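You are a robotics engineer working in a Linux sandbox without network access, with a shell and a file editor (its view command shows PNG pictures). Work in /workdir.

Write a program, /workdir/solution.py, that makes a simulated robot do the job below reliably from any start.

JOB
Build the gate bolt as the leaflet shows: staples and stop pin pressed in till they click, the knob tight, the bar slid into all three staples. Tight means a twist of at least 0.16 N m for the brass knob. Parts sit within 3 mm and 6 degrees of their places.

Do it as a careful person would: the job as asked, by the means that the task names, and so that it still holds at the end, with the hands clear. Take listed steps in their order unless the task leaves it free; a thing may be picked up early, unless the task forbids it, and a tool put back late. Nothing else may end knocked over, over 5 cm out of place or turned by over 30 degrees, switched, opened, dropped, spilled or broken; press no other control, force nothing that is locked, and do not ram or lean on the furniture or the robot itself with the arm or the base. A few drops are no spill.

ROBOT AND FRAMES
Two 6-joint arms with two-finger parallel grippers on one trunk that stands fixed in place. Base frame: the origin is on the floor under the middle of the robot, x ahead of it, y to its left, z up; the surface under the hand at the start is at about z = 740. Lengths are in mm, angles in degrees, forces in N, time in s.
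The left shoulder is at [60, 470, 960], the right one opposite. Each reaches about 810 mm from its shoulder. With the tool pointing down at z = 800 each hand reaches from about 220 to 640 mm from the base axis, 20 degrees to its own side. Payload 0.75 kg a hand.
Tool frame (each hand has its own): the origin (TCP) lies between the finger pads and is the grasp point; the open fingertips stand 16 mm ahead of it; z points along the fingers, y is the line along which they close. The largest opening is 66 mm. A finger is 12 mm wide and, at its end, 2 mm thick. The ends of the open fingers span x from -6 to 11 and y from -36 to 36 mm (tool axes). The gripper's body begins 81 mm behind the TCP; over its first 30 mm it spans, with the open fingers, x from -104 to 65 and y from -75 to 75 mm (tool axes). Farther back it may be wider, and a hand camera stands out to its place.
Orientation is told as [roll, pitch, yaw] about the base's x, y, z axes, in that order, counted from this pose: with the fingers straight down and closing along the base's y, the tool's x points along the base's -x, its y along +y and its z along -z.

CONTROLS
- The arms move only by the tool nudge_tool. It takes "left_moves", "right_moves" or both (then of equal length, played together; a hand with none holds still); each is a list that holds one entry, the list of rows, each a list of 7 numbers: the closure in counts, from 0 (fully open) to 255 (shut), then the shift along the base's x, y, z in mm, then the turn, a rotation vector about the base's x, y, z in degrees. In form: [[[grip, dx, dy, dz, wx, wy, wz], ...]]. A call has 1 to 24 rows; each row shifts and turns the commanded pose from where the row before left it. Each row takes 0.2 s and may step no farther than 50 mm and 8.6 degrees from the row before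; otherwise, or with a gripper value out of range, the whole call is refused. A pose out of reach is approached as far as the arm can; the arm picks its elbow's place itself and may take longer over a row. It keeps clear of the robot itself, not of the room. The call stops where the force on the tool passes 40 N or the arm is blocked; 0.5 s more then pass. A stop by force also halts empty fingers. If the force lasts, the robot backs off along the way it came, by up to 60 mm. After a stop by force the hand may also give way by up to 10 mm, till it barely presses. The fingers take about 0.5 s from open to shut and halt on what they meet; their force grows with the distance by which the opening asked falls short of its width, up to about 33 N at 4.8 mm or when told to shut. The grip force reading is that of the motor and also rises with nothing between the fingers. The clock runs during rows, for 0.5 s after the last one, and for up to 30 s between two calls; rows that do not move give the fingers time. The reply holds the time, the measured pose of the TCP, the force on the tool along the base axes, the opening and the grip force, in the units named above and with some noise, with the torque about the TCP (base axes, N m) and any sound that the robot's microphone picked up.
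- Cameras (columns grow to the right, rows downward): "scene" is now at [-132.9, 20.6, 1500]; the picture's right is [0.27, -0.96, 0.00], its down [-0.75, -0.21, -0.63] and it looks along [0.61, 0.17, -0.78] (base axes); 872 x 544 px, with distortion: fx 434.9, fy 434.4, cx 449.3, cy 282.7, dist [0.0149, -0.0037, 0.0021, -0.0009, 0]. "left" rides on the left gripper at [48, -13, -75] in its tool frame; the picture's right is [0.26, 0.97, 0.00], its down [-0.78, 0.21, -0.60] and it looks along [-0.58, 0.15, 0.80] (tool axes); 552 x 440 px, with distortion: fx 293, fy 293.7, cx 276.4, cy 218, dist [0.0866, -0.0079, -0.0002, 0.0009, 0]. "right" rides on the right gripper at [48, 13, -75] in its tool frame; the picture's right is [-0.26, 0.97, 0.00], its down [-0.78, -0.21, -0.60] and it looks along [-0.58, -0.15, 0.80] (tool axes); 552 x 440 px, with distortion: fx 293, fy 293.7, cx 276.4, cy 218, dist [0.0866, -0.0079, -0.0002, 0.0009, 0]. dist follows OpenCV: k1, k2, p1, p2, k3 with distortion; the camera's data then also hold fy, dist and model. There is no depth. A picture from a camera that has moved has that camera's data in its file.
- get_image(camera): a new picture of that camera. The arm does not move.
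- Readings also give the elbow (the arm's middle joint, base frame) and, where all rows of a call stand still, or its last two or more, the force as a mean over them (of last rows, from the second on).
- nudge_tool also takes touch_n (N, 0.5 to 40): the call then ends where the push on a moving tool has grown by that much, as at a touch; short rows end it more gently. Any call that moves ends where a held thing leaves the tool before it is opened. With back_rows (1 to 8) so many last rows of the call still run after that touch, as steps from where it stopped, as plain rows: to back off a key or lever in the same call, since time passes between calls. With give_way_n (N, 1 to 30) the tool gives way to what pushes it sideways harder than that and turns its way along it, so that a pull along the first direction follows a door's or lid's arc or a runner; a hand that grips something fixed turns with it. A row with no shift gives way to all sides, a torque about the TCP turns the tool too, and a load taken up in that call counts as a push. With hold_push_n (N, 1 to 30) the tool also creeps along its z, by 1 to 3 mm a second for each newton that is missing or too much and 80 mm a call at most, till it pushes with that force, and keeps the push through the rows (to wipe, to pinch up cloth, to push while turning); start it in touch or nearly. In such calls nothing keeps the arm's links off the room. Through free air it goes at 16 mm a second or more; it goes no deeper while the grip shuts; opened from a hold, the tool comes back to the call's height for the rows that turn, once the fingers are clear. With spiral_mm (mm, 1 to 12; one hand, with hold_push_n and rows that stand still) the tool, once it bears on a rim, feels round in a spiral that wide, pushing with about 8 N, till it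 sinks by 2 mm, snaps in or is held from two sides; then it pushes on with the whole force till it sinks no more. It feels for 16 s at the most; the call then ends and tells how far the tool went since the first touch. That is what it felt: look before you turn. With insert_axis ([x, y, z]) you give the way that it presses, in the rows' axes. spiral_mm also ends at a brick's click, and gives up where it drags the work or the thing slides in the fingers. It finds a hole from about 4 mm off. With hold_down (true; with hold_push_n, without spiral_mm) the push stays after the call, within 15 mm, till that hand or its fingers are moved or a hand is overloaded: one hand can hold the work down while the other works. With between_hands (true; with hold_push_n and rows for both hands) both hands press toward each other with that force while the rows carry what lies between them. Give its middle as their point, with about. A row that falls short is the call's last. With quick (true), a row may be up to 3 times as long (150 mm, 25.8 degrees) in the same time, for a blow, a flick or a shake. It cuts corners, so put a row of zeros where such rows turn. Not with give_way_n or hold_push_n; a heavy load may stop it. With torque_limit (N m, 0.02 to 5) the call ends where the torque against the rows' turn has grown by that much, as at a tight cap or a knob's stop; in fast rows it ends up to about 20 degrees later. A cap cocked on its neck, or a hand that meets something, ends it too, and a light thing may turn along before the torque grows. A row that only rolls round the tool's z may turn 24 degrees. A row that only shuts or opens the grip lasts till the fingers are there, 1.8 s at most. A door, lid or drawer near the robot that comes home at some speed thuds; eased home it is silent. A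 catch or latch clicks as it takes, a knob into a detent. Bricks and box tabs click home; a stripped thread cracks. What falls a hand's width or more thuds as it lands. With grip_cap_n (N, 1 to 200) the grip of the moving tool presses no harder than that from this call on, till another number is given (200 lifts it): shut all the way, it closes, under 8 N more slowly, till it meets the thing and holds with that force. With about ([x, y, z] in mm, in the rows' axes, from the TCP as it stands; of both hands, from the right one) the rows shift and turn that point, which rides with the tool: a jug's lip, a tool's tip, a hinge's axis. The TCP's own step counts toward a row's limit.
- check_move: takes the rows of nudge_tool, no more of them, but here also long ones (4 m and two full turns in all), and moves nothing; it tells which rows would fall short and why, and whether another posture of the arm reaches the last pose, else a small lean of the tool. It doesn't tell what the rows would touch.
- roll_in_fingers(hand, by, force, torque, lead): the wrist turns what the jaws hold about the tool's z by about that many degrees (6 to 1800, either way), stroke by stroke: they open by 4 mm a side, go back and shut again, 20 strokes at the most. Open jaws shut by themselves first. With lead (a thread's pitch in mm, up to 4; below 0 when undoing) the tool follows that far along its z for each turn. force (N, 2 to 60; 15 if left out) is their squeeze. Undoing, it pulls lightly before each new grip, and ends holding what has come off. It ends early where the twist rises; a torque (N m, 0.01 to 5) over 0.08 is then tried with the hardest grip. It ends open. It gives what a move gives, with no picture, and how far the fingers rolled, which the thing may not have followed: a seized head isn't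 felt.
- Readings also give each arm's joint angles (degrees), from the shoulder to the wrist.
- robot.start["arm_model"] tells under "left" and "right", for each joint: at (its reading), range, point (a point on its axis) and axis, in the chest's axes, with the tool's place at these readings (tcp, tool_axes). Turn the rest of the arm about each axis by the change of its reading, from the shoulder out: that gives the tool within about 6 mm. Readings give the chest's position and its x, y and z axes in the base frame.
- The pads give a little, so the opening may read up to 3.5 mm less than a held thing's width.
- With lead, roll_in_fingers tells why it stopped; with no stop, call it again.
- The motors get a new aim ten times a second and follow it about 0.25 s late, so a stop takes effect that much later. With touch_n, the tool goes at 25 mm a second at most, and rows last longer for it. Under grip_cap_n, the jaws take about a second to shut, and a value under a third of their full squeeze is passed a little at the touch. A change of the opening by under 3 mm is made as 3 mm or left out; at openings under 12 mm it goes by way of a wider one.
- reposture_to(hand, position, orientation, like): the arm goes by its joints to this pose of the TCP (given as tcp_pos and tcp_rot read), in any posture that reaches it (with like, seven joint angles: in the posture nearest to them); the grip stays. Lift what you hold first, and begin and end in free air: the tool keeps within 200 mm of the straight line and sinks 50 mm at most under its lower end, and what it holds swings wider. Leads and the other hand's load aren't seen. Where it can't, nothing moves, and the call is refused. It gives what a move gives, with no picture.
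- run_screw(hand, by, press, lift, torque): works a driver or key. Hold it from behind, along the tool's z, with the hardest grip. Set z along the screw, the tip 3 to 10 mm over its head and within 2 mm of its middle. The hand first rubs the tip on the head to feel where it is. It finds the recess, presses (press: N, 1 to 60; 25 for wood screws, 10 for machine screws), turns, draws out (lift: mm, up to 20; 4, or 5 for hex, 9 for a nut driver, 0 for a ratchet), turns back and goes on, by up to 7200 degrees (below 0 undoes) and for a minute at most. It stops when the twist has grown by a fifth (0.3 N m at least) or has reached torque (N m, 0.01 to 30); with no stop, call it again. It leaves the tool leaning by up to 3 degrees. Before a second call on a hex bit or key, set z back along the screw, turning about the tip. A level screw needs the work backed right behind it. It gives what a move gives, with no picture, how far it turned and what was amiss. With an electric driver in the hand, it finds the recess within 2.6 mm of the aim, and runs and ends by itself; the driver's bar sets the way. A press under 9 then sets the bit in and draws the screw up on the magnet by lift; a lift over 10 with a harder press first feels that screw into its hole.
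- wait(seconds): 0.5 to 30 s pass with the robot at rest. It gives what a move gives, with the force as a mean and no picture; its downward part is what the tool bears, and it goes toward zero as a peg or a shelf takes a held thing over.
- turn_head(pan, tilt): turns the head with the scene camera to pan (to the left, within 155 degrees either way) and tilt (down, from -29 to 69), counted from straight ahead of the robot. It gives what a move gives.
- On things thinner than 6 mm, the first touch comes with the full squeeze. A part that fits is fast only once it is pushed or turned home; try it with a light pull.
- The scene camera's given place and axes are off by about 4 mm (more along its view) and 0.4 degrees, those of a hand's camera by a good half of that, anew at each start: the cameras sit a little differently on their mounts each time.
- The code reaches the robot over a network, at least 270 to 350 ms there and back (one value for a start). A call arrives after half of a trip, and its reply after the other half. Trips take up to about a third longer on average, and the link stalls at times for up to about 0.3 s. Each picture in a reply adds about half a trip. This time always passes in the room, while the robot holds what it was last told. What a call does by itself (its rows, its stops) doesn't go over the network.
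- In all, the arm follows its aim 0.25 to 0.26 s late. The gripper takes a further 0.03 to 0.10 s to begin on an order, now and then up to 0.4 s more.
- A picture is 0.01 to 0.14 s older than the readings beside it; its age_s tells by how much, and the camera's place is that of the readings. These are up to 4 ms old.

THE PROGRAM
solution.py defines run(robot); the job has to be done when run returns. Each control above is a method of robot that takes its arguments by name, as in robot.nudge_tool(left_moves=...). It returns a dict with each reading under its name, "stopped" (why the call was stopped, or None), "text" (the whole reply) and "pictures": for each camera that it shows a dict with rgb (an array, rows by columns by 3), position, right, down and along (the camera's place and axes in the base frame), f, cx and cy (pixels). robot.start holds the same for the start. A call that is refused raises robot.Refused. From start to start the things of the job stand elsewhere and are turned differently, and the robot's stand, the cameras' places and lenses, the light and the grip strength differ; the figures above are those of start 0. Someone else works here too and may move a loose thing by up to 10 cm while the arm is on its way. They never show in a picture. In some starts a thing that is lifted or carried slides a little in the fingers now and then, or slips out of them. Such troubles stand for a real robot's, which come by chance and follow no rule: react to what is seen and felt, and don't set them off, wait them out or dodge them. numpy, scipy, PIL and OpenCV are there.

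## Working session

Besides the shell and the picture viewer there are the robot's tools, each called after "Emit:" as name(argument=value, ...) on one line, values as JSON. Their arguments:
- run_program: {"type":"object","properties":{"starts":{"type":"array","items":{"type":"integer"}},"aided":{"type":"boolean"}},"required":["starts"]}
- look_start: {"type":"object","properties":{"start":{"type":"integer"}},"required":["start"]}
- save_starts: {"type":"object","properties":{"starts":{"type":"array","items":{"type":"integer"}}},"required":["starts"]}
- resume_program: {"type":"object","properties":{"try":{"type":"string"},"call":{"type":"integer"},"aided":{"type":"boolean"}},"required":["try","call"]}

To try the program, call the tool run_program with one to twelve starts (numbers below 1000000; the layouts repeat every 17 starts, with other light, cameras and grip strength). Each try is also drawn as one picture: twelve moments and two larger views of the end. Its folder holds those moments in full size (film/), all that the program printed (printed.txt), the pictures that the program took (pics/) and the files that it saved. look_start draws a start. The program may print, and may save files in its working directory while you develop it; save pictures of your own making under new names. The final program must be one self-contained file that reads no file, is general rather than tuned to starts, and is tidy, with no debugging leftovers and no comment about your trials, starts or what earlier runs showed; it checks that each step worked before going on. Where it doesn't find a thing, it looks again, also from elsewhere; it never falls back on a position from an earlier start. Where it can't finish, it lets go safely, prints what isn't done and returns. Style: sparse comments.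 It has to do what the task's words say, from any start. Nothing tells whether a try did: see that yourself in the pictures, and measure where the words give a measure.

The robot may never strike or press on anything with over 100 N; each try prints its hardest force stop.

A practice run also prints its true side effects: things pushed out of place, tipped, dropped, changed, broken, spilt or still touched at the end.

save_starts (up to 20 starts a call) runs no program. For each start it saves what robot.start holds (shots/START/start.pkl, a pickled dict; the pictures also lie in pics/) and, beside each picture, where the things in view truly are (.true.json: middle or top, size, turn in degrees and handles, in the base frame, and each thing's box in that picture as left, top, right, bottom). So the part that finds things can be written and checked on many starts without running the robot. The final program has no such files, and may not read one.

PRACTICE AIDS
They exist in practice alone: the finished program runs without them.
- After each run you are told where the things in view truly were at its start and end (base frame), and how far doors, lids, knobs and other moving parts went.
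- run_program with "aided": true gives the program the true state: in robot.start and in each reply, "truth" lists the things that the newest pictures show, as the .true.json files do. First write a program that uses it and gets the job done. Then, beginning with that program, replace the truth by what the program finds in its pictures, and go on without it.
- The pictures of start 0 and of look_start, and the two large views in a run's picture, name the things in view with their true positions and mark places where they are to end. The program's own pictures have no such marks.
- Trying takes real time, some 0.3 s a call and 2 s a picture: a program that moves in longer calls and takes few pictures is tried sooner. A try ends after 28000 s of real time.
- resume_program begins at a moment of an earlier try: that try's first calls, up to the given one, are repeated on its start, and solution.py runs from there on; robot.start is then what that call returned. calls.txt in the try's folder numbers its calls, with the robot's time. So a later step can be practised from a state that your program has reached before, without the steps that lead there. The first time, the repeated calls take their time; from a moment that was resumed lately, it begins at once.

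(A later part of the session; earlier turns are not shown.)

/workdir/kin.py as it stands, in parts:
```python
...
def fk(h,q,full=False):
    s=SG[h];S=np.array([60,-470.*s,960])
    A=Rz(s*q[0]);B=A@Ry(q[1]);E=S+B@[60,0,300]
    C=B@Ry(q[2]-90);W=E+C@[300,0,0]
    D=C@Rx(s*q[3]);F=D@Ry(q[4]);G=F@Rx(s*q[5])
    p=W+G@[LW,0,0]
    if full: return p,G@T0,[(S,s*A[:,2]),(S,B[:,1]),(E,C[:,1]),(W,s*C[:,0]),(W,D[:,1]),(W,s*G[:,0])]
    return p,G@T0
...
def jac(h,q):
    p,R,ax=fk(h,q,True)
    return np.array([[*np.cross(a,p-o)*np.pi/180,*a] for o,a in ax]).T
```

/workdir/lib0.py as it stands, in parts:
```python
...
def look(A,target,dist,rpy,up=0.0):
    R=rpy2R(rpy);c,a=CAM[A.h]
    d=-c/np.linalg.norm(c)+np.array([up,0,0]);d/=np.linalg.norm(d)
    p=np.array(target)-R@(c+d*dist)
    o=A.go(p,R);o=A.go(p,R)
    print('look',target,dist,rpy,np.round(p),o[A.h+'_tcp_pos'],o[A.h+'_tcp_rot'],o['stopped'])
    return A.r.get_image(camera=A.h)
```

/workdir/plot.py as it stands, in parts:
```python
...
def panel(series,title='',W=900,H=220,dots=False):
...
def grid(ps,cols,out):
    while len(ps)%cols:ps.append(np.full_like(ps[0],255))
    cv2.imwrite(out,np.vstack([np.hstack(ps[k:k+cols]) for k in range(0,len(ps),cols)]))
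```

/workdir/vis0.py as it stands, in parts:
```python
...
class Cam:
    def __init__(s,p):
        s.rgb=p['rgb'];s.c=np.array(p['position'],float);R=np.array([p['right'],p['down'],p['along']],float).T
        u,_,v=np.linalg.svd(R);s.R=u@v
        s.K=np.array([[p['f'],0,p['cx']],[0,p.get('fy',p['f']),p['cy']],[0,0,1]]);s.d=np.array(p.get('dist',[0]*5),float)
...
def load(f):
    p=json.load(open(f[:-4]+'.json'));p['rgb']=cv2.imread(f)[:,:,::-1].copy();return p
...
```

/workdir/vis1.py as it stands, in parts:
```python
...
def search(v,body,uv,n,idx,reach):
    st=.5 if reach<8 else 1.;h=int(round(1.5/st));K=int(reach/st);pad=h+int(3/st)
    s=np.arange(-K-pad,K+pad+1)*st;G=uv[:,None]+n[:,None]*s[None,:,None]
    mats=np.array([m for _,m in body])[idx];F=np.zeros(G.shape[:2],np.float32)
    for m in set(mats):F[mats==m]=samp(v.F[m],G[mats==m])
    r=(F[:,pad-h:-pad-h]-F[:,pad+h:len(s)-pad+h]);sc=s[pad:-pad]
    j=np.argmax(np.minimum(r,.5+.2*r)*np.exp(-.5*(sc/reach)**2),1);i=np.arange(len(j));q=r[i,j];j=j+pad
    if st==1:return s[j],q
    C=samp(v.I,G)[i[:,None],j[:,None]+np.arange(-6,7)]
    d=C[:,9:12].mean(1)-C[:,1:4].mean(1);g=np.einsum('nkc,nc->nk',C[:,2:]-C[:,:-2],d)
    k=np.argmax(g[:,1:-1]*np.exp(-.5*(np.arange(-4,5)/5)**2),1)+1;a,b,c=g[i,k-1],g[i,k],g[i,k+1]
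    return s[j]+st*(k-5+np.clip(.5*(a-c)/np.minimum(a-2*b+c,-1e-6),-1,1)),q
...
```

```bash
cd /workdir
mkdir -p src; cat > src/a_geom.py <<'E'
import itertools

import cv2
import numpy as np
from numpy.linalg import inv, norm, solve
from scipy.spatial.transform import Rotation

RAD = np.pi / 180
EX, EY, EZ = np.eye(3)
TABLE = 740.0


# Poses are 4x4 matrices; lengths in mm, angles in degrees.

def rot(v):
    return cv2.Rodrigues(np.asarray(v, float) * RAD)[0]


def rotvec(R):
    s = np.array([R[2, 1] - R[1, 2], R[0, 2] - R[2, 0], R[1, 0] - R[0, 1]]) / 2
    c, n = (R[0, 0] + R[1, 1] + R[2, 2] - 1) / 2, norm(s)
    if c < -0.99:
        return Rotation.from_matrix(R[:3, :3]).as_rotvec() / RAD
    return s * (np.arctan2(n, c) / n if n > 1e-12 else 1) / RAD


def pose(p=(0, 0, 0), r=(0, 0, 0)):
    M = np.eye(4)
    M[:3, :3] = r if np.ndim(r) == 2 else rot(r)
    M[:3, 3] = p
    return M


def turn(x=0, y=0, z=0):
    return pose(r=(x, y, z))


def shift(x=0, y=0, z=0):
    return pose((x, y, z))


def twist(x):
    return pose(x[:3], x[3:])


def untwist(M):
    return np.r_[M[:3, 3], rotvec(M)]


def apply(M, X):
    return np.asarray(X, float) @ M[:3, :3].T + M[:3, 3]


def skew(v):
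    return np.array([[0, -v[2], v[1]], [v[2], 0, -v[0]], [-v[1], v[0], 0]])


def adjoint(M):
    A = np.zeros((6, 6))
    A[:3, :3] = A[3:, 3:] = M[:3, :3]
    A[:3, 3:] = skew(M[:3, 3]) @ M[:3, :3] * RAD
    return A


def heading(v):
    return np.arctan2(v[1], v[0]) / RAD


def wrap(a, period=360):
    return (a + period / 2) % period - period / 2


def angle(a, b):
    return np.arccos(np.clip(a @ b / norm(a) / norm(b), -1, 1)) / RAD


def gap(A, B):
    return norm(A[:3, 3] - B[:3, 3]), norm(rotvec(A[:3, :3].T @ B[:3, :3]))


def between(A, B, t):
    return pose(A[:3, 3] + t * (B[:3, 3] - A[:3, 3]), rot(t * rotvec(B[:3, :3] @ A[:3, :3].T)) @ A[:3, :3])


SIDE = {'left': -1, 'right': 1}
DOWN = turn(y=180)
UPPER, FORE, HAND = np.hypot(60, 300), 300.0, 199.7
CRANK = np.arctan2(60, 300) / RAD
FLANGE = pose((HAND, 0, 0), (0, 90, 0))
MOUNT = {'left': twist([47.7, -12.6, -75.25, -31.15, -23.99, 72.42]),
         'right': twist([47.7, 12.6, -75.25, -25.68, -33.36, 100.8])}


def shoulder(hand):
    return np.array([60, -470.0 * SIDE[hand], 960])


def forward(hand, q):
    """The tool's pose, and the point and axis of each joint."""
    s = SIDE[hand]
    M, points, axes = np.eye(4), [], []
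    links = (shoulder(hand), (0, 0, 0), (60, 0, 300), (FORE, 0, 0), (0, 0, 0), (0, 0, 0))
    for link, axis, a in zip(links, (s * EZ, EY, EY, s * EX, EY, s * EX), q - np.array([0, 0, 90, 0, 0, 0])):
        M = M @ pose(link, axis * a)
        points.append(M[:3, 3])
        axes.append(M[:3, :3] @ axis)
    return M @ FLANGE, np.array(points), np.array(axes)


def jacobian(hand, q):
    M, points, axes = forward(hand, q)
    return np.c_[np.cross(axes, M[:3, 3] - points) * RAD, axes].T


def inverse(hand, M):
    s = SIDE[hand]
    w = M[:3, 3] - HAND * M[:3, 2] - shoulder(hand)
    d = norm(w)
    if not 60 < d < UPPER + FORE:
        return None
    waist = heading(w)
    lift = np.arctan2(w[2], np.hypot(w[0], w[1])) + np.arccos((UPPER ** 2 + d * d - FORE ** 2) / (2 * UPPER * d))
    q1 = 90 - lift / RAD - CRANK
    q2 = 180 - np.arccos((UPPER ** 2 + FORE ** 2 - d * d) / (2 * UPPER * FORE)) / RAD + CRANK
    R = (rot(EZ * waist) @ rot(EY * (q1 + q2 - 90))).T @ M[:3, :3] @ FLANGE[:3, :3].T
    return np.array([s * waist, q1, q2, s * np.arctan2(R[1, 0], -R[2, 0]) / RAD,
                     np.arccos(np.clip(R[0, 0], -1, 1)) / RAD, s * np.arctan2(R[0, 1], R[0, 2]) / RAD])


def joints_at(hand, M, q):
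    """The joint angles near q that give the pose M."""
    scale = np.array([1, 1, 1, 3, 3, 3])
    for _ in range(3):
        A, J = forward(hand, q)[0], jacobian(hand, q) * scale[:, None]
        miss = np.r_[M[:3, 3] - A[:3, 3], rotvec(M[:3, :3] @ A[:3, :3].T)] * scale
        q = q + solve(J.T @ J + 0.01 * np.eye(6), J.T @ miss)
    return q
E
cat > src/b_shapes.py <<'E'


# A shape is a list of convex pieces: (corner points, material).

def box(x0, x1, y0, y1, z0, z1):
    return np.array(list(itertools.product((x0, x1), (y0, y1), (z0, z1))), float)


def lathe(x, y, profile, n=16):
    a = np.arange(n) * 2 * np.pi / n
    return np.array([[x + r * np.cos(t), y + r * np.sin(t), z] for r, z in profile for t in a])


def placed(shape, M):
    return [(apply(M, X), material) for X, material in shape]


BOARD_H = 28.0
PIN_X, STAPLE_X, LEG_Y = -125.0, (-55.0, 35.0, 102.0), 12.6
PEG_X, PEG_Y = (-73.0, 53.0, 85.0, 119.0), 19.0
BOARD = ([(box(-150, 150, -58, 58, -26.8, 0), 'wood'), (lathe(PIN_X, 0, [(3.1, 0)]), 'hole')]
         + [(lathe(x, y, [(2.62, 0)]), 'hole') for x in STAPLE_X for y in (-LEG_Y, LEG_Y)]
         + [(lathe(x, y, [(3, 0), (3, 4.7), (1.3, 8.6)]), 'metal') for x in PEG_X for y in (-PEG_Y, PEG_Y)])
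E
cat > src/e_arm.py <<'E'


SLACK = np.array([0.33, 0.9, 0.5, 0.15, 0.15, 0.35])


class Arm:
    """One arm. Poses given to it and taken from it are true poses, corrected by its calibration."""

    def __init__(self, robot, hand):
        self.robot, self.hand = robot, hand
        self.cal = np.zeros(18)
        self.grip = 0
        self.read(robot.start)
        self.aim = self.q.copy()
        self.bias = np.zeros(6)

    def read(self, reply):
        self.reply = reply
        tilt = Rotation.from_euler('xyz', reply[self.hand + '_tcp_rot'], degrees=True).as_matrix()
        q = np.delete(np.array(reply[self.hand + '_joint angles'], float), 2)
        self.q = joints_at(self.hand, pose(reply[self.hand + '_tcp_pos'], tilt) @ DOWN, q)
        self.opening = reply[self.hand + '_opening']
        self.force = np.array(reply[self.hand + '_wrist_force'])

    @property
    def base(self):
        S = pose(shoulder(self.hand))
        return S @ twist(self.cal[12:]) @ inv(S)

    @property
    def mount(self):
        return MOUNT[self.hand] @ twist(self.cal[6:12])

    @property
    def tool(self):
        return self.pose_at(self.q)

    def pose_at(self, q):
        return self.base @ forward(self.hand, q + self.cal[:6])[0]

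    def solve(self, M):
        q = inverse(self.hand, inv(self.base) @ M)
        return None if q is None else q - self.cal[:6]

    def slack(self, q):
        _, points, _ = forward(self.hand, q)
        reach = norm((points[3] - points[0])[:2])
        return SLACK * [1, 0.2 + 0.8 * reach / 480, 1, 1, 1, 1]

    def send(self, aims, still=0, **options):
        poses = [forward(self.hand, q)[0] for q in [self.aim] + list(aims)]
        steps = [np.r_[b[:3, 3] - a[:3, 3], rotvec(b[:3, :3] @ a[:3, :3].T)] for a, b in zip(poses, poses[1:])]
        rows = [[float(self.grip)] + [round(float(x), 3) for x in step] for step in steps + [np.zeros(6)] * still]
        for k in range(0, len(rows), 24):
            reply = self.robot.nudge_tool(**{self.hand + '_moves': [rows[k:k + 24]]}, **options)
            if reply['stopped']:
                break
        self.read(reply)
        if reply['stopped']:
            self.aim = self.q.copy()
        elif len(aims):
            self.aim = aims[-1]
        return reply['stopped']

    def follow(self, path, share=1.0, **options):
        """Each joint is led by its friction slack while it moves, and unloaded at the end."""
        slack = self.slack(path[-1]) * share
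        lead, last, aims = np.zeros(6), self.q, []
        for q in path:
            step = q - last
            lead = lead + np.clip(abs(step) / 0.05, 0, 1) ** 2 * (np.sign(step) * slack - lead)
            aims.append(q + lead)
            last = q
        stopped = self.send(aims + [aims[-1]] * 2 + [path[-1]], **options)
        self.aim = self.q.copy()
        return stopped

    def line(self, M, step=25, swing=5):
        A = self.tool
        far, turned = gap(A, M)
        n = int(np.ceil(max(far / step, turned / swing, 1)))
        path = [self.solve(between(A, M, t)) for t in np.arange(1, n + 1) / n]
        if any(q is None for q in path):
            raise Trouble('out of reach')
        return list(np.unwrap([self.q] + path, axis=0, period=360)[1:])

    def sweep(self, q1, q0=None, step=35, swing=6.5):
        q0 = self.q if q0 is None else q0
        poses = [forward(self.hand, q0 + (q1 - q0) * t)[0] for t in np.linspace(0, 1, 9)]
        rate = max(max(far / step, turned / swing) for far, turned in map(gap, poses, poses[1:]))
        n = int(np.ceil(max(8 * rate, 1)))
        return [q0 + (q1 - q0) * t for t in np.arange(1, n + 1) / n]


class Trouble(Exception):
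    pass
E
cat > solution.py <<'E'
import sys,pickle
for f in ('a_geom','b_shapes','e_arm'): exec(open(f'/workdir/src/{f}.py').read())
def run(robot):
    log=[];rng=np.random.default_rng(1)
    for h in SIDE:
        a=Arm(robot,h);sy=-SIDE[h]
        for k in range(24):
            while 1:
                M=pose(np.array([400,220*sy,880])+rng.uniform(-1,1,3)*[100,160,40],np.eye(3))@turn(z=rng.uniform(-90,90))@turn(y=rng.uniform(-45,45))@DOWN
                q=a.solve(M)
                if q is not None and q[2]>40 and 20<q[4]<120 and abs(q[5])<160:break
            share=[.6,.8,1.][k%3]
            for i in range(7):
                q0=a.q.copy()
                a.follow(a.sweep(q),share=share if i else 1)
                log.append((h,k,i,share,q0,q,a.q.copy(),a.tool[:3,3]-M[:3,3],a.reply))
            for i in range(2):
                q0=a.q.copy();a.send([],still=4);log.append((h,k,7+i,share,q0,q,a.q.copy(),a.tool[:3,3]-M[:3,3],a.reply))
        a.follow(a.sweep(a.solve(shift(250,480*sy,1050)@DOWN)))
    pickle.dump(log,open('log.pkl','wb'))
E
python3 - <<'E'
exec(open('/workdir/src/a_geom.py').read())
import kin
for h in SIDE:
    q=np.array([30,20,80,25,60,-100.]);M=forward(h,q)[0];p,R=kin.fk(h,q)
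    print(abs(M[:3,3]-p).max(),abs(M[:3,:3]-R).max(),inverse(h,M),abs(jacobian(h,q)-kin.jac(h,q)).max())
E
```

```text
5.684341886080802e-14 2.220446049250313e-16 [  30.   20.   80.   25.   60. -100.] 5.329070518200751e-15
5.684341886080802e-14 2.220446049250313e-16 [  30.   20.   80.   25.   60. -100.] 5.329070518200751e-15
```

Emit:
run_program(starts=[11,4])

```text
start 11: the program ran to its end; ended at 841 s after 439 calls; force stops 0; side effects: none; picture: runs/007_start11/film.png
truly, at the start (base frame, mm): oak show board middle [499.0, 173.0, 758.0], turned -174.0 degrees; back plate middle [313.0, 386.0, 756.0], turned 90.0 degrees; keeper plate middle [575.0, 420.0, 742.0], turned 122.0 degrees; slide bar middle [544.0, 295.0, 746.0], turned -11.0 degrees; guide staple middle [296.0, -182.0, 747.0], turned -157.0 degrees; guide staple middle [316.0, 46.0, 747.0], turned 113.0 degrees; guide staple middle [551.0, 35.0, 747.0], turned 47.0 degrees; brass knob middle [428.0, -216.0, 753.0], turned -139.0 degrees; stop pin middle [303.0, -93.0, 748.0], turned -118.0 degrees; staple rack middle [370.0, -180.0, 752.0], turned -90.0 degrees; plate rest middle [370.0, 390.0, 747.0], turned -92.0 degrees
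truly, at the end (base frame, mm): oak show board middle [499.0, 173.0, 758.0], turned -174.0 degrees; back plate middle [313.0, 386.0, 756.0], turned 90.0 degrees; keeper plate middle [575.0, 420.0, 742.0], turned 122.0 degrees; slide bar middle [544.0, 295.0, 746.0], turned -11.0 degrees; guide staple middle [296.0, -182.0, 747.0], turned -157.0 degrees; guide staple middle [316.0, 46.0, 747.0], turned 113.0 degrees; guide staple middle [551.0, 35.0, 747.0], turned 47.0 degrees; brass knob middle [428.0, -216.0, 753.0], turned -139.0 degrees; stop pin middle [303.0, -93.0, 748.0], turned -118.0 degrees; plate rest middle [370.0, 390.0, 747.0], turned -92.0 degrees; staple rack middle [370.0, -180.0, 752.0], turned -90.0 degrees

start 4: the program ran to its end; ended at 833 s after 439 calls; force stops 0; side effects: none; picture: runs/007_start4/film.png
truly, at the start (base frame, mm): oak show board middle [515.0, 62.0, 758.0], turned -95.0 degrees; back plate middle [339.0, 459.0, 756.0], turned -156.0 degrees; keeper plate middle [289.0, 119.0, 742.0], turned 73.0 degrees; slide bar middle [501.0, 345.0, 746.0], turned -80.0 degrees; guide staple middle [536.0, -141.0, 747.0], turned 137.0 degrees; guide staple middle [362.0, 112.0, 747.0], turned -90.0 degrees; guide staple middle [447.0, -230.0, 747.0], turned 41.0 degrees; brass knob middle [269.0, -255.0, 753.0], turned -89.0 degrees; stop pin middle [271.0, 17.0, 748.0], turned 2.0 degrees; staple rack middle [320.0, -180.0, 752.0], turned -90.0 degrees; plate rest middle [345.0, 370.0, 747.0], turned -90.0 degrees
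truly, at the end (base frame, mm): oak show board middle [515.0, 62.0, 758.0], turned -95.0 degrees; back plate middle [339.0, 459.0, 756.0], turned -156.0 degrees; keeper plate middle [289.0, 119.0, 742.0], turned 73.0 degrees; slide bar middle [501.0, 345.0, 746.0], turned -80.0 degrees; guide staple middle [536.0, -141.0, 747.0], turned 137.0 degrees; guide staple middle [362.0, 112.0, 747.0], turned -90.0 degrees; guide staple middle [447.0, -230.0, 747.0], turned 41.0 degrees; brass knob middle [269.0, -255.0, 753.0], turned -89.0 degrees; stop pin middle [271.0, 17.0, 748.0], turned 2.0 degrees; plate rest middle [345.0, 370.0, 747.0], turned -90.0 degrees; staple rack middle [320.0, -180.0, 752.0], turned -90.0 degrees
```

```bash
cd /workdir; python3 - <<'E'
import pickle,numpy as np
from plot import *
np.set_printoptions(precision=2,suppress=True,linewidth=170)
log=pickle.load(open('runs/007_start11/log.pkl','rb'))+pickle.load(open('runs/007_start4/log.pkl','rb'))
for sh in (.6,.8,1.):
    print(sh,'med',np.array([np.median([np.linalg.norm(l[7]) for l in log if l[3]==sh and l[2]==i]) for i in range(9)]),'p90',np.array([np.percentile([np.linalg.norm(l[7]) for l in log if l[3]==sh and l[2]==i],90) for i in range(9)]))
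for i in (7,8):print('rest drift',np.std([l[6]-l[4] for l in log if l[2]==i],0))
ps=[]
for j in range(6):
    ps.append(panel([(np.array([l[5][j]-l[4][j] for l in log if l[3]==sh and 0<l[2]<7]),np.array([l[6][j]-l[4][j] for l in log if l[3]==sh and 0<l[2]<7])) for sh in (.6,.8,1.)],'got vs want j%d'%j,W=450,H=300,dots=True))
    ps.append(panel([(np.array([l[5][j]-l[4][j] for l in log if l[2]==0]),np.array([l[6][j]-l[5][j] for l in log if l[2]==0]))],'err after big j%d'%j,W=450,H=300,dots=True))
grid(ps,4,'v/a.png')
E
```

```text
0.6 med [3.81 1.79 1.17 1.41 1.13 1.06 1.02 1.01 1.03] p90 [7.21 3.13 1.81 1.97 2.59 1.78 1.81 1.76 1.8 ]
0.8 med [3.41 1.78 1.25 1.1  0.99 1.29 0.95 0.99 0.94] p90 [6.08 3.47 2.16 1.99 1.74 1.88 1.89 1.78 1.77]
1.0 med [4.24 1.99 2.22 2.08 2.15 2.1  2.26 2.19 2.08] p90 [9.42 3.19 3.14 3.43 3.3  3.11 3.39 3.34 3.14]
rest drift [0.02 0.03 0.04 0.07 0.09 0.06]
rest drift [0.01 0.02 0.04 0.04 0.05 0.04]
```

View /workdir/v/a.png

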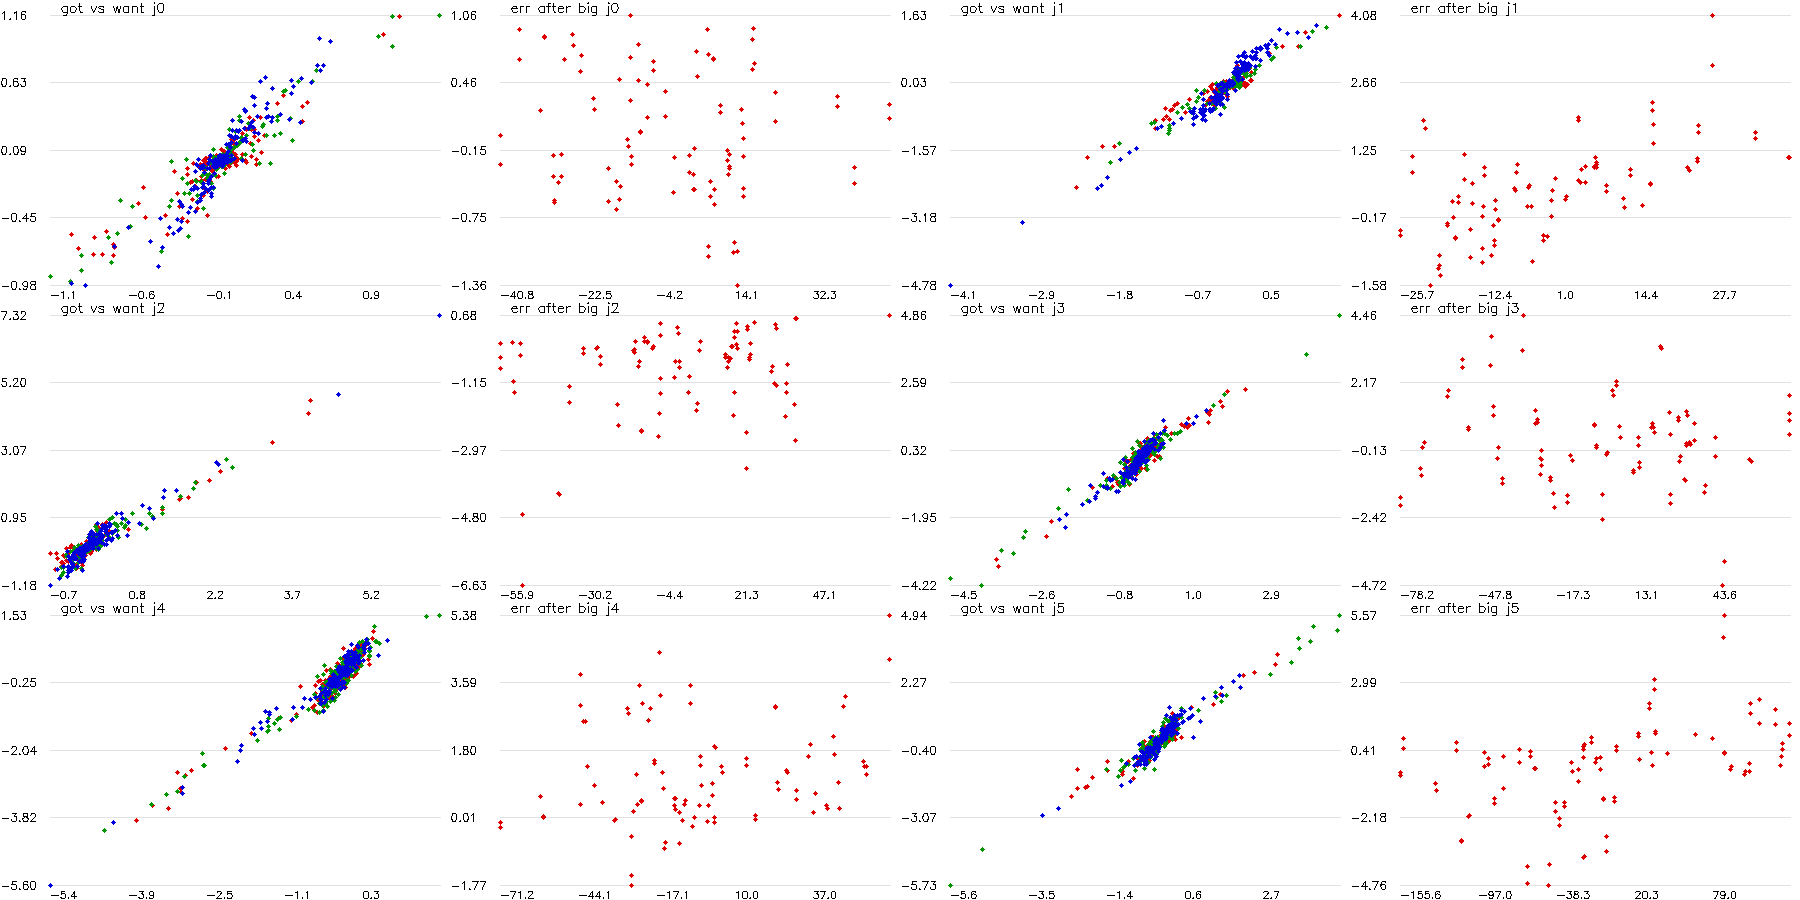

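```bash
cd /workdir
cat > src/c_vision.py <<'E'


UNMIX = inv(np.array([[-0.14, 0.33], [-0.17, -0.42]]))


class View:
    """A picture, its material maps and its camera. `eye` is the camera's pose in the frame that fits refer to."""

    def __init__(self, picture):
        self.rgb = picture['rgb']
        u, _, vt = np.linalg.svd(np.array([picture['right'], picture['down'], picture['along']], float).T)
        self.told = self.eye = pose(picture['position'], u @ vt)
        self.K = np.array([[picture['f'], 0, picture['cx']], [0, picture.get('fy', picture['f']), picture['cy']], [0, 0, 1]])
        self.dist = np.array(picture.get('dist', np.zeros(5)), float)
        self.size = self.rgb.shape[:2]
        self.hidden = np.zeros(self.size, np.uint8)
        image = cv2.GaussianBlur(self.rgb.astype(np.float32), (0, 0), 0.8)
        level = image.mean(2)
        dark, dim = np.percentile(level[::3, ::3], (2, 18))
        grey = image[level <= dim][::5]
        self.image = (image / np.median(grey / (grey.mean(1, keepdims=True) + 1e-3), 0)).astype(np.float32)
        log = np.log(np.maximum(self.image - 0.55 * dark, 0.2 * dark + 1))
        red, blue, light = log[..., 0] - log[..., 1], log[..., 2] - log[..., 1], log.mean(2)
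        green = np.clip(UNMIX[0, 0] * red + UNMIX[0, 1] * blue, 0, 1.2)
        wood = np.clip(UNMIX[1, 0] * red + UNMIX[1, 1] * blue, 0, 1.2)
        metal = np.clip(1 - green - wood, 0, 1)
        maps = {'green': green, 'wood': np.minimum(wood, 1), 'steel': metal, 'metal': metal - 0.6 * light,
                'hole': 0.4 * metal - 1.2 * light, 'brass': np.clip(-blue - 0.3, 0, 0.6) * 1.6, 'light': light}
        self.maps = {name: m.astype(np.float32) for name, m in maps.items()}

    def seen_from(self, eye):
        view = copy.copy(self)
        view.eye = eye
        return view

    def pixels(self, X):
        x, y = X[..., 0] / X[..., 2], X[..., 1] / X[..., 2]
        k1, k2, p1, p2, k3 = self.dist
        r = np.minimum(x * x + y * y, 3)
        f = 1 + r * (k1 + r * (k2 + r * k3))
        return np.stack([(x * f + 2 * p1 * x * y + p2 * (r + 2 * x * x)) * self.K[0, 0] + self.K[0, 2],
                         (y * f + 2 * p2 * x * y + p1 * (r + 2 * y * y)) * self.K[1, 1] + self.K[1, 2]], -1)

    def project(self, X):
        return self.pixels(apply(inv(self.eye), X))

    def on_level(self, uv, z):
        n = cv2.undistortPoints(np.array(uv, float).reshape(-1, 1, 2), self.K, self.dist)[:, 0]
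        rays = np.c_[n, np.ones(len(n))] @ self.eye[:3, :3].T
        return self.eye[:3, 3] + rays * ((z - self.eye[2, 3]) / rays[:, 2])[:, None]

    def rim(self, X, spacing=3.0):
        """Points along the outline of a convex piece: in the camera's frame, as pixels, and their outward normals."""
        X = apply(inv(self.eye), X)
        front = X[:, 2] >= 12
        if not front.any():
            return None
        if not front.all():
            a, b = X[front][:, None], X[~front][None]
            X = np.r_[X[front], (a + (b - a) * ((a[..., 2] - 12) / (a[..., 2] - b[..., 2]))[..., None]).reshape(-1, 3)]
        flat = X[:, :2] / X[:, 2:]
        hull = cv2.convexHull(flat.astype(np.float32), returnPoints=False)[:, 0]
        if len(hull) < 3:
            return None
        after = np.r_[hull[1:], hull[0]]
        length = norm(flat[after] - flat[hull], axis=1) * self.K[0, 0] + 1e-9
        ends = np.r_[0, np.cumsum(length)]
        count = int(np.clip(ends[-1] / spacing, 10, 900))
        along = (np.arange(count) + 0.5) * ends[-1] / count
        i = np.searchsorted(ends, along) - 1
        a, b, t = X[hull[i]], X[after[i]], (along - ends[i]) / length[i]
        t = t * a[:, 2] / (t * a[:, 2] + (1 - t) * b[:, 2])
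        points = a + (b - a) * t[:, None]
        uv = self.pixels(points)
        tangent = self.pixels(points + 0.002 * (b - a)) - uv
        tangent /= norm(tangent, axis=1, keepdims=True) + 1e-12
        return points, uv, tangent[:, ::-1] * [1, -1]

    def mask(self, shape, grow=0):
        mask = np.zeros(self.size, np.uint8)
        for X, _ in shape:
            rim = self.rim(X, 2.0)
            if rim:
                paint(mask, rim[1])
        return cv2.dilate(mask, np.ones((2 * grow + 1,) * 2, np.uint8)) if grow else mask

    def without(self, shape, grow=2):
        view = copy.copy(self)
        view.hidden = self.hidden | self.mask(shape, grow)
        return view

    def outline(self, shape):
        """The points of a shape's outline that can show as edges, and the piece that each belongs to."""
        rims = [(k, m, self.rim(X, 6.0 if m == 'wood' else 3.0)) for k, (X, m) in enumerate(shape)]
        rims = [r for r in rims if r[2]]
        masks = {}
        for _, material, rim in rims:
            paint(masks.setdefault(material, np.zeros(self.size, np.uint8)), rim[1])
        found = [(np.zeros((0, 3)), np.zeros((0, 2)), np.zeros((0, 2)), np.zeros(0, int))]
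        for k, material, (points, uv, normal) in rims:
            outside = uv + 2 * normal
            bad = covered(masks[material], outside) | covered(self.hidden, uv) | covered(self.hidden, outside)
            bad |= norm(points[:, :2], axis=1) > 1.25 * points[:, 2]
            if 'wood' in masks and 'metal' in masks and material != 'metal':
                bad |= covered(masks['metal'], uv)
            found.append((points[~bad], uv[~bad], normal[~bad], np.full((~bad).sum(), k)))
        return [np.concatenate(column) for column in zip(*found)]

    def edges(self, materials, uv, normal, reach):
        """How far along its normal each outline point finds its edge, and how strong that is."""
        step = 0.5 if reach < 8 else 1.0
        half = int(round(1.5 / step))
        pad = half + int(3 / step)
        along = np.arange(-int(reach / step) - pad, int(reach / step) + pad + 1) * step
        grid = uv[:, None] + normal[:, None] * along[:, None]
        profile = np.zeros(grid.shape[:2], np.float32)
        for material in set(materials):
            profile[materials == material] = sample(self.maps[material], grid[materials == material])
        drop = profile[:, pad - half:-pad - half] - profile[:, pad + half:-pad + half]
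        best = np.argmax(np.minimum(drop, 0.5 + 0.2 * drop) * np.exp(-0.5 * (along[pad:-pad] / reach) ** 2), 1)
        rows = np.arange(len(best))
        strength, best = drop[rows, best], best + pad
        if step == 1:
            return along[best], strength
        colour = sample(self.image, grid)[rows[:, None], best[:, None] + np.arange(-6, 7)]
        change = colour[:, 9:12].mean(1) - colour[:, 1:4].mean(1)
        slope = np.einsum('nkc,nc->nk', colour[:, 2:] - colour[:, :-2], change)
        k = np.argmax(slope[:, 1:-1] * np.exp(-0.5 * (np.arange(-4, 5) / 5) ** 2), 1) + 1
        a, b, c = slope[rows, k - 1], slope[rows, k], slope[rows, k + 1]
        return along[best] + step * (k - 5 + np.clip(0.5 * (a - c) / np.minimum(a - 2 * b + c, -1e-6), -1, 1)), strength


def sample(image, uv):
    uv = uv.astype(np.float32)
    return cv2.remap(image, uv[..., 0], uv[..., 1], cv2.INTER_LINEAR, borderMode=cv2.BORDER_REPLICATE)


def paint(mask, uv):
    cv2.fillPoly(mask, [np.round(np.clip(uv, -3000, 3000) * 8).astype(np.int32)], 1, shift=3)


def covered(mask, uv):
    height, width = mask.shape
    u, v = np.round(uv).astype(int).T
    return (u < 2) | (u > width - 3) | (v < 2) | (v > height - 3) | (mask[v.clip(0, height - 1), u.clip(0, width - 1)] > 0)


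def nudged(M, x):
    return pose(M[:3, 3] + x[:3], rot(x[3:]) @ M[:3, :3])


Fit = collections.namedtuple('Fit', 'pose score count weight detail')
WIDE, NEAR, FINE = (30, 20, 12, 7, 5, 3, 2), (12, 7, 5, 3, 2), (5, 3, 2)


def fit(views, shape, guess, spread, reaches=NEAR, start=None):
    """Aligns a shape's outline with the edges in the views. `spread` is the doubt about the guess: shifts, then turns."""
    M = guess if start is None else start
    prior = np.diag(1 / np.square(spread)) if np.ndim(spread) == 1 else inv(spread)
    materials = np.array([material for _, material in shape])
    for reach in reaches:
        rows = []
        for view in views:
            points, uv, normal, piece = view.outline(placed(shape, M))
            if len(points):
                pull = np.stack([((view.pixels(points + 0.01 * e) - uv) * normal).sum(1) * 100 for e in np.eye(3)], 1)
                pull = pull @ view.eye[:3, :3].T
                lever = apply(view.eye, points) - M[:3, 3]
                rows.append((np.c_[pull, np.cross(lever, pull) * RAD], *view.edges(materials[piece], uv, normal, reach), piece, points))
        if sum(len(row[1]) for row in rows) < 8:
            return Fit(M, 0.0, 0, np.zeros((6, 6)), None)
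        J, offset, strength, piece, points = [np.concatenate(column) for column in zip(*rows)]
        trust = np.clip((strength - 0.08) / 0.25, 0, 1)
        moved, x = np.r_[M[:3, 3] - guess[:3, 3], rotvec(M[:3, :3] @ guess[:3, :3].T)], np.zeros(6)
        for scale in np.maximum(reach * np.array([1.5, 1, 0.6, 0.4, 0.4]), 0.8):
            w = trust / (1 + ((offset - J @ x) / scale) ** 2) ** 2 / max(scale, 1.5) ** 2
            weight = (J.T * w) @ J
            x = solve(weight + prior, (J.T * w) @ offset - prior @ moved)
        M = nudged(M, x)
    miss = offset - J @ x
    return Fit(M, float(np.mean(trust * (abs(miss) < 1.2))), len(miss), weight,
               dict(J=J, miss=miss, w=w, piece=piece, points=points, good=trust * (abs(miss) < 1.2)))
E
cat > src/d_calib.py <<'E'


ARM_DOUBT = np.array([1.5, 0.6, 0.7, 4, 2, 2.5] + [2, 2, 2.5, 0.3, 0.3, 0.3] + [3, 3, 3, 0.3, 0.3, 0.4])
HEAD_DOUBT = np.array([4, 4, 8, 0.5, 0.5, 0.5])
ON_TABLE = np.array([60, 60, 0.3, 0.05, 0.05, 20])
SIGHT_NOISE = np.diag([0.35, 0.35, 0.35, 0.08, 0.08, 0.08]) ** 2


class Calibration:
    """Joint zeros, camera mounts and arm bases, estimated together from all sightings of things that lie still."""

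    def __init__(self):
        self.where = {'left': slice(0, 18), 'right': slice(18, 36), 'scene': slice(36, 42)}
        self.doubt = np.r_[ARM_DOUBT, ARM_DOUBT, HEAD_DOUBT]
        self.x = np.zeros(42)
        self.cov = np.diag(self.doubt ** 2)
        self.marks, self.sightings, self.mounts = [], [], []

    def of(self, camera):
        return self.x[self.where[camera]]

    def base(self, hand):
        S = pose(shoulder(hand))
        return S @ twist(self.of(hand)[12:]) @ inv(S)

    def mount(self, hand):
        return MOUNT[hand] @ twist(self.of(hand)[6:12])

    def eye(self, camera, state):
        """The camera's true pose for its joint angles or told pose, and how that twists with the calibration."""
        if camera == 'scene':
            E = state @ twist(self.of(camera))
            return E, adjoint(E)
        M, points, axes = forward(camera, state + self.of(camera)[:6])
        E = self.base(camera) @ M @ self.mount(camera)
        return E, np.c_[np.c_[np.cross(points, axes) * RAD, axes].T, adjoint(E), adjoint(pose(shoulder(camera)))]

    def new_mark(self, M):
        self.marks.append(M)
        self.x = np.r_[self.x, np.zeros(6)]
        self.doubt = np.r_[self.doubt, ON_TABLE]
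        self.cov = np.block([[self.cov, np.zeros((len(self.cov), 6))], [np.zeros((6, len(self.cov))), np.diag(ON_TABLE ** 2)]])
        return len(self.marks) - 1

    def mark(self, k):
        return self.marks[k] @ twist(self.x[42 + 6 * k:48 + 6 * k])

    def link(self, camera, state, k):
        E, J = self.eye(camera, state)
        M = self.mark(k)
        row = np.zeros((6, len(self.x)))
        row[:, self.where[camera]] = -adjoint(inv(M)) @ J
        row[:, 42 + 6 * k:48 + 6 * k] = np.eye(6)
        return inv(E) @ M, row

    def expect(self, view, k):
        """The covariance of where mark k appears in this view, as shifts and turns along the room's axes."""
        row = self.link(view.camera, view.state, k)[1]
        A = adjoint(pose(r=self.mark(k)[:3, :3]))
        return A @ (row @ self.cov @ row.T + SIGHT_NOISE) @ A.T

    def add(self, view, k, found):
        A = adjoint(pose(r=found.pose[:3, :3]))
        noise = inv(A.T @ found.weight @ A + 1e-6 * np.eye(6)) + SIGHT_NOISE
        self.sightings.append((view.camera, view.state, k, inv(view.eye) @ found.pose, inv(noise)))
        self.update()

    def update(self):
        for turn_ in range(4):
            H = np.diag(1 / self.doubt ** 2)
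            g = H @ self.x
            for camera, state, k, seen, weight in self.sightings:
                expected, row = self.link(camera, state, k)
                miss = untwist(inv(seen) @ expected)
                w = weight / (1 + miss @ weight @ miss / 25 if turn_ > 1 else 1)
                H += row.T @ w @ row
                g += row.T @ w @ miss
            self.cov = inv(H)
            self.x = self.x - self.cov @ g
E
python3 - <<'E'
s=open('/workdir/src/a_geom.py').read().replace("import itertools\n","import collections\nimport copy\nimport itertools\n");open('/workdir/src/a_geom.py','w').write(s)
s=open('/workdir/src/e_arm.py').read()
s=s.replace("def __init__(self, robot, hand):\n        self.robot, self.hand = robot, hand\n        self.cal = np.zeros(18)","def __init__(self, robot, hand, cal):\n        self.robot, self.hand, self.cal = robot, hand, cal")
a=s.index("    @property\n    def base");b=s.index("    @property\n    def tool");s=s[:a]+s[b:]
s=s.replace("self.base","self.cal.base(self.hand)").replace("self.cal[:6]","self.cal.of(self.hand)[:6]").replace("share=1.0","share=0.7").replace("        self.bias = np.zeros(6)\n","")
s=s.replace("    def slack(self","""    def look(self):
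        view = View(self.robot.get_image(camera=self.hand)['pictures'][self.hand])
        view.camera, view.state = self.hand, joints_at(self.hand, view.told @ inv(MOUNT[self.hand]), self.q)
        view.eye = self.cal.eye(self.hand, view.state)[0]
        view.opening = self.opening
        return view

    def slack(self""")
open('/workdir/src/e_arm.py','w').write(s)
E
cat > dev.py <<'E'
import sys,pickle,glob,time,json,os
for _f in sorted(glob.glob('/workdir/src/*.py')): exec(compile(open(_f).read(),_f,'exec'))
np.set_printoptions(precision=2,suppress=True,linewidth=170)
def log(*a):
    with open('log.txt','a') as f: print(*a,file=f)
def draw(v,shape,z=2,im=None,col=(0,0,255)):
    if im is None:im=cv2.resize((255*(v.rgb[:,:,::-1]/255)**.75).astype(np.uint8),None,fx=z,fy=z,interpolation=cv2.INTER_CUBIC)
    for u in v.outline(shape)[1]:cv2.circle(im,tuple(np.round(((u+.5)*z-.5)*8).astype(int)),5,col,-1,cv2.LINE_AA,3)
    return im
def cut(im,uv,z,w,h=None):
    h=h or w;return cv2.getRectSubPix(im,(w,h),(float(uv[0]*z),float(uv[1]*z)))
def sheet(ims,cols,out='/workdir/v/a.png'):
    ims=list(ims)
    H=max(i.shape[0] for i in ims);W=max(i.shape[1] for i in ims)
    ims=[np.pad(i,((0,H-i.shape[0]),(0,W-i.shape[1]),(0,0))) for i in ims]
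    while len(ims)%cols:ims.append(np.zeros_like(ims[0]))
    cv2.imwrite(out,np.vstack([np.hstack(ims[k:k+cols]) for k in range(0,len(ims),cols)]))
def pack(v):
    return dict(rgb=v.rgb,position=v.told[:3,3],right=v.told[:3,0],down=v.told[:3,1],along=v.told[:3,2],f=v.K[0,0],fy=v.K[1,1],cx=v.K[0,2],cy=v.K[1,2],dist=v.dist,extra={k:getattr(v,k) for k in ('camera','state','eye','opening') if hasattr(v,k)})
def unpack(p):
    v=View(p);v.__dict__.update(p.get('extra',{}));return v
def roughmask(v):
    m=((v.maps['steel']>.6)&(v.maps['light']<np.percentile(v.maps['light'],2)+1.1)).astype(np.uint8);t=np.zeros_like(m)
    for poly in ([(0,110),(180,110),(180,170),(20,440),(0,440)],[(320,195),(335,162),(380,165),(552,260),(552,440),(380,440)]):
        p=np.array(poly)
        if v.camera=='right':p=p*[-1,1]+[552,0]
        cv2.fillPoly(t,[p],1)
    v.hidden=cv2.dilate(m&t,np.ones((7,7),np.uint8));return v
E
cat > solution.py <<'E'
exec(open('/workdir/dev.py').read())
def lookpose(h,t,dist,R,up):
    c=MOUNT[h][:3,3];d=-c/norm(c)+[up,0,0];d/=norm(d)
    return pose(np.array(t)-R@(c+d*dist),R)
def run(robot):
    out=[];rng=np.random.default_rng(1);cal=Calibration()
    A={h:Arm(robot,h,cal) for h in SIDE}
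    def park(a):a.follow(a.sweep(a.solve(shift(250,-480*SIDE[a.hand],1050)@DOWN)))
    for a in A.values():park(a)
    r=robot.get_image(camera='scene');v=View(r['pictures']['scene']);v.camera='scene';v.state=v.told;truth=r['truth'];out.append(('scene',pack(v),truth))
    B=[t for t in truth if t['name']=='oak show board'][0]
    f=max((fit([v],BOARD,pose([*B['centre'][:2],768],(0,0,B['yaw']+d)),[20,20,20,1,1,5]) for d in(0,180)),key=lambda f:f.score)
    k=cal.new_mark(pose([*B['centre'][:2],768],(0,0,heading(f.pose[:,0]))));cal.add(v,k,f)
    def goto(a,t,d0,d1,up=.3):
        for _ in range(300):
            R=(turn(z=rng.uniform(-110,110))@turn(x=rng.uniform(-15,15))@turn(y=rng.uniform(-30,40))@DOWN)[:3,:3]
            M=lookpose(a.hand,t,rng.uniform(d0,d1),R,rng.uniform(0,up));q=a.solve(M)
            pts=apply(M,[[0,35,16],[0,-35,16],[65,0,-80],[-104,0,-90]])
            if q is None or q[2]<40 or not 20<q[4]<115 or abs(q[5])>160 or pts[:,2].min()<795 or pts[:,0].max()>650:continue
            up_=a.solve(shift(z=50)@a.tool);q1=a.solve(shift(z=50)@M)
            if up_ is None or q1 is None or min(a.pose_at(x)[2,3] for x in a.sweep(q1,up_))<840:continue
            a.follow(a.sweep(up_)+a.sweep(q1,up_)+a.sweep(q,q1));return True
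    for h,a in A.items():
        for i in range(10):
            if not goto(a,apply(cal.mark(k),[rng.uniform(-80,80),0,0]),180,300,.6):continue
            v=roughmask(a.look());C=cal.expect(v,k);best=None
            for j in range(14):
                f=fit([v],BOARD,cal.mark(k),[30,30,30,8,8,8],WIDE,nudged(cal.mark(k),rng.multivariate_normal(np.zeros(6),C)*(j>0)))
                if best is None or f.score>best.score:best=f
                if best.score>.85:break
            log(h,best.score,untwist(inv(cal.mark(k))@best.pose),np.sqrt(np.diag(C)))
            if best.score>.75:cal.add(v,k,best)
            out.append(('board',pack(v),None))
        log(cal.of(h))
        for t in truth:
            if t['name'] in('oak show board','leaflet') or (t['centre'][1]>-20)!=(h=='left'):continue
            big=max(t['size'])>100
            for i in range(6):
                if goto(a,t['centre'],*((170,260,.7) if big else (110,170,.5))):out.append((t['name'],pack(a.look()),t))
        a.follow(a.sweep(a.solve(shift(z=60)@a.tool)))
        a.follow(a.sweep(a.solve(shift(500,-520*SIDE[h]+(0 if h=='left' else 130),860)@turn(y=25)@DOWN)))
        for g in (0,50,100,150,200,230,255):
            a.grip=g;a.send([],still=4);log(g,a.opening);out.append(('fingers',pack(a.look()),None))
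        a.grip=0;park(a)
    pickle.dump((out,cal.x,cal.marks),open('log.pkl','wb'))
E
```

```text
(no output)
```

Emit:
run_program(starts=[11,1], aided=true)

```text
start 11: the program ran to its end; ended at 493 s after 220 calls; force stops 0; side effects: none; picture: runs/008_start11/film.png
truly, at the start (base frame, mm): oak show board middle [499.0, 173.0, 758.0], turned -174.0 degrees; back plate middle [313.0, 386.0, 756.0], turned 90.0 degrees; keeper plate middle [575.0, 420.0, 742.0], turned 122.0 degrees; slide bar middle [544.0, 295.0, 746.0], turned -11.0 degrees; guide staple middle [296.0, -182.0, 747.0], turned -157.0 degrees; guide staple middle [316.0, 46.0, 747.0], turned 113.0 degrees; guide staple middle [551.0, 35.0, 747.0], turned 47.0 degrees; brass knob middle [428.0, -216.0, 753.0], turned -139.0 degrees; stop pin middle [303.0, -93.0, 748.0], turned -118.0 degrees; staple rack middle [370.0, -180.0, 752.0], turned -90.0 degrees; plate rest middle [370.0, 390.0, 747.0], turned -92.0 degrees
truly, at the end (base frame, mm): oak show board middle [419.0, 181.0, 758.0], turned -173.0 degrees; back plate middle [313.0, 386.0, 756.0], turned 90.0 degrees; keeper plate middle [575.0, 420.0, 742.0], turned 122.0 degrees; slide bar middle [544.0, 295.0, 746.0], turned -11.0 degrees; guide staple middle [296.0, -182.0, 747.0], turned -157.0 degrees; guide staple middle [316.0, 46.0, 747.0], turned 113.0 degrees; guide staple middle [551.0, 35.0, 747.0], turned 47.0 degrees; brass knob middle [428.0, -216.0, 753.0], turned -139.0 degrees; stop pin middle [303.0, -93.0, 748.0], turned -118.0 degrees; plate rest middle [370.0, 390.0, 747.0], turned -92.0 degrees; staple rack middle [370.0, -180.0, 752.0], turned -90.0 degrees

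start 1: the program crashed; ended at 158 s after 67 calls; force stops 0; side effects: none; picture: runs/008_start1/film.png
truly, at the start (base frame, mm): oak show board middle [617.0, 76.0, 758.0], turned 93.0 degrees; back plate middle [386.0, 53.0, 742.0], turned -88.0 degrees; keeper plate middle [338.0, 427.0, 752.0], turned 43.0 degrees; slide bar middle [601.0, 393.0, 746.0], turned 49.0 degrees; guide staple middle [394.0, -456.0, 747.0], turned -49.0 degrees; guide staple middle [475.0, -156.0, 747.0], turned 56.0 degrees; guide staple middle [481.0, -55.0, 747.0], turned 140.0 degrees; brass knob middle [312.0, -34.0, 753.0], turned -157.0 degrees; stop pin middle [321.0, -304.0, 748.0], turned 81.0 degrees; staple rack middle [370.0, -230.0, 752.0], turned -90.0 degrees; plate rest middle [398.0, 364.0, 747.0], turned -110.0 degrees
truly, at the end (base frame, mm): oak show board middle [617.0, 76.0, 758.0], turned 93.0 degrees; back plate middle [386.0, 53.0, 742.0], turned -88.0 degrees; keeper plate middle [338.0, 427.0, 752.0], turned 43.0 degrees; slide bar middle [601.0, 393.0, 746.0], turned 49.0 degrees; guide staple middle [394.0, -456.0, 747.0], turned -49.0 degrees; guide staple middle [475.0, -156.0, 747.0], turned 56.0 degrees; guide staple middle [481.0, -55.0, 747.0], turned 140.0 degrees; brass knob middle [312.0, -34.0, 753.0], turned -157.0 degrees; stop pin middle [321.0, -304.0, 748.0], turned 81.0 degrees; plate rest middle [398.0, 364.0, 747.0], turned -110.0 degrees; leaflet middle [832.0, 75.0, 873.0], turned -89.0 degrees; staple rack middle [370.0, -230.0, 752.0], turned -90.0 degrees
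Traceback (most recent call last):
  File "solution.py", line 40, in run
    a.follow(a.sweep(a.solve(shift(z=60)@a.tool)))
             ~~~~~~~^^^^^^^^^^^^^^^^^^^^^^^^^^^^^
  File "/workdir/src/e_arm.py", line 85, in sweep
    poses = [forward(self.hand, q0 + (q1 - q0) * t)[0] for t in np.linspace(0, 1, 9)]
                                      ~~~^~~~
TypeError: unsupported operand type(s) for -: 'NoneType' and 'float'
```

```bash
cd /workdir; cat runs/008_start11/log.txt | cut -c1-150
```

```text
left 0.7970285415649414 [ 14.48  -2.77 -13.74  -4.33   1.5   -7.25] [16.93 19.79 11.5   3.14  2.53  3.75]
left 0.6796048879623413 [ 0.43  5.16 -6.14  2.29  2.16  1.34] [4.41 4.58 2.02 0.73 0.61 0.42]
left 0.867466390132904 [ 4.04  1.24 -0.95  0.06 -0.01 -0.06] [5.82 6.07 2.2  0.98 0.94 0.59]
left 0.8624526858329773 [-0.15 -1.11 -0.08 -0.26  0.3   0.06] [1.37 1.42 0.84 0.33 0.34 0.18]
left 0.9041362404823303 [ 0.9  -0.98 -0.63  0.06 -0.12 -0.1 ] [1.14 1.15 1.11 0.25 0.17 0.14]
left 0.9593467116355896 [-0.24  0.11 -0.3  -0.06  0.09  0.07] [0.68 0.72 0.54 0.22 0.18 0.13]
left 0.9185240864753723 [-0.61  0.53  0.21 -0.05  0.04 -0.05] [0.94 0.77 0.66 0.23 0.14 0.16]
left 0.9759854674339294 [-0.16  0.36 -0.3   0.05  0.04 -0.05] [0.51 0.52 0.49 0.19 0.13 0.12]
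left 0.8781801462173462 [ 0.17  0.01  0.18 -0.02 -0.01  0.06] [0.43 0.43 0.41 0.16 0.13 0.1 ]
left 0.8726523518562317 [-0.35 -0.12  0.13 -0.14  0.08 -0.02] [0.56 0.47 0.47 0.19 0.15 0.1 ]
[-1.35 -0.44  0.4   5.33 -1.54  1.85  1.45  0.91 -1.18  0.13  0.01 -0.06 -0.07  0.19 -0.6  -0.09  0.02  0.1 ]
0 65.9
50 52.9
100 39.9
150 27.1
200 14.1
230 6.1
255 0.0
right 0.7944952845573425 [ 83.51 -24.18   5.13  -1.36   1.48   3.49] [24.11 19.63 14.26  3.08  3.48  2.93]
right 0.9404386281967163 [ 0.89 -2.98  2.1  -0.15  0.85 -1.05] [3.04 2.82 2.59 0.56 0.5  0.43]
right 0.9251685738563538 [-2.62 -2.12  1.52  0.09  0.62 -0.4 ] [1.12 0.94 0.74 0.25 0.21 0.25]
right 0.9499140381813049 [-0.17  0.3   0.27  0.17  0.03 -0.06] [0.48 0.62 0.49 0.2  0.14 0.14]
right 0.9072157740592957 [ 0.83  0.94 -0.17 -0.1   0.05 -0.04] [1.12 0.99 0.88 0.25 0.2  0.19]
right 0.906427800655365 [-0.12 -0.62 -0.18 -0.04  0.03 -0.05] [0.46 0.48 0.46 0.17 0.11 0.11]
right 0.8537853956222534 [ 2.73 -0.26 -1.28 -0.07  0.13 -0.11] [1.04 1.12 0.72 0.22 0.28 0.14]
right 0.9444456100463867 [ 0.05 -0.23  0.28  0.27 -0.06  0.09] [0.49 0.49 0.43 0.16 0.11 0.11]
right 0.8941614627838135 [ 0.29  1.08  0.34 -0.33  0.   -0.03] [0.46 0.45 0.49 0.14 0.12 0.12]
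right 0.7865790128707886 [-0.06 -0.05  0.58  0.37 -0.17  0.34] [0.4  0.48 0.42 0.14 0.11 0.1 ]
[-4.54  0.06  0.33 -0.63  0.91  2.57  0.05 -0.57  0.27 -0.02  0.14  0.15  8.04 -1.62  0.67 -0.   -0.18 -0.32]
0 65.9
50 52.9
100 39.9
150 27.1
200 14.1
230 6.1
255 0.0
```

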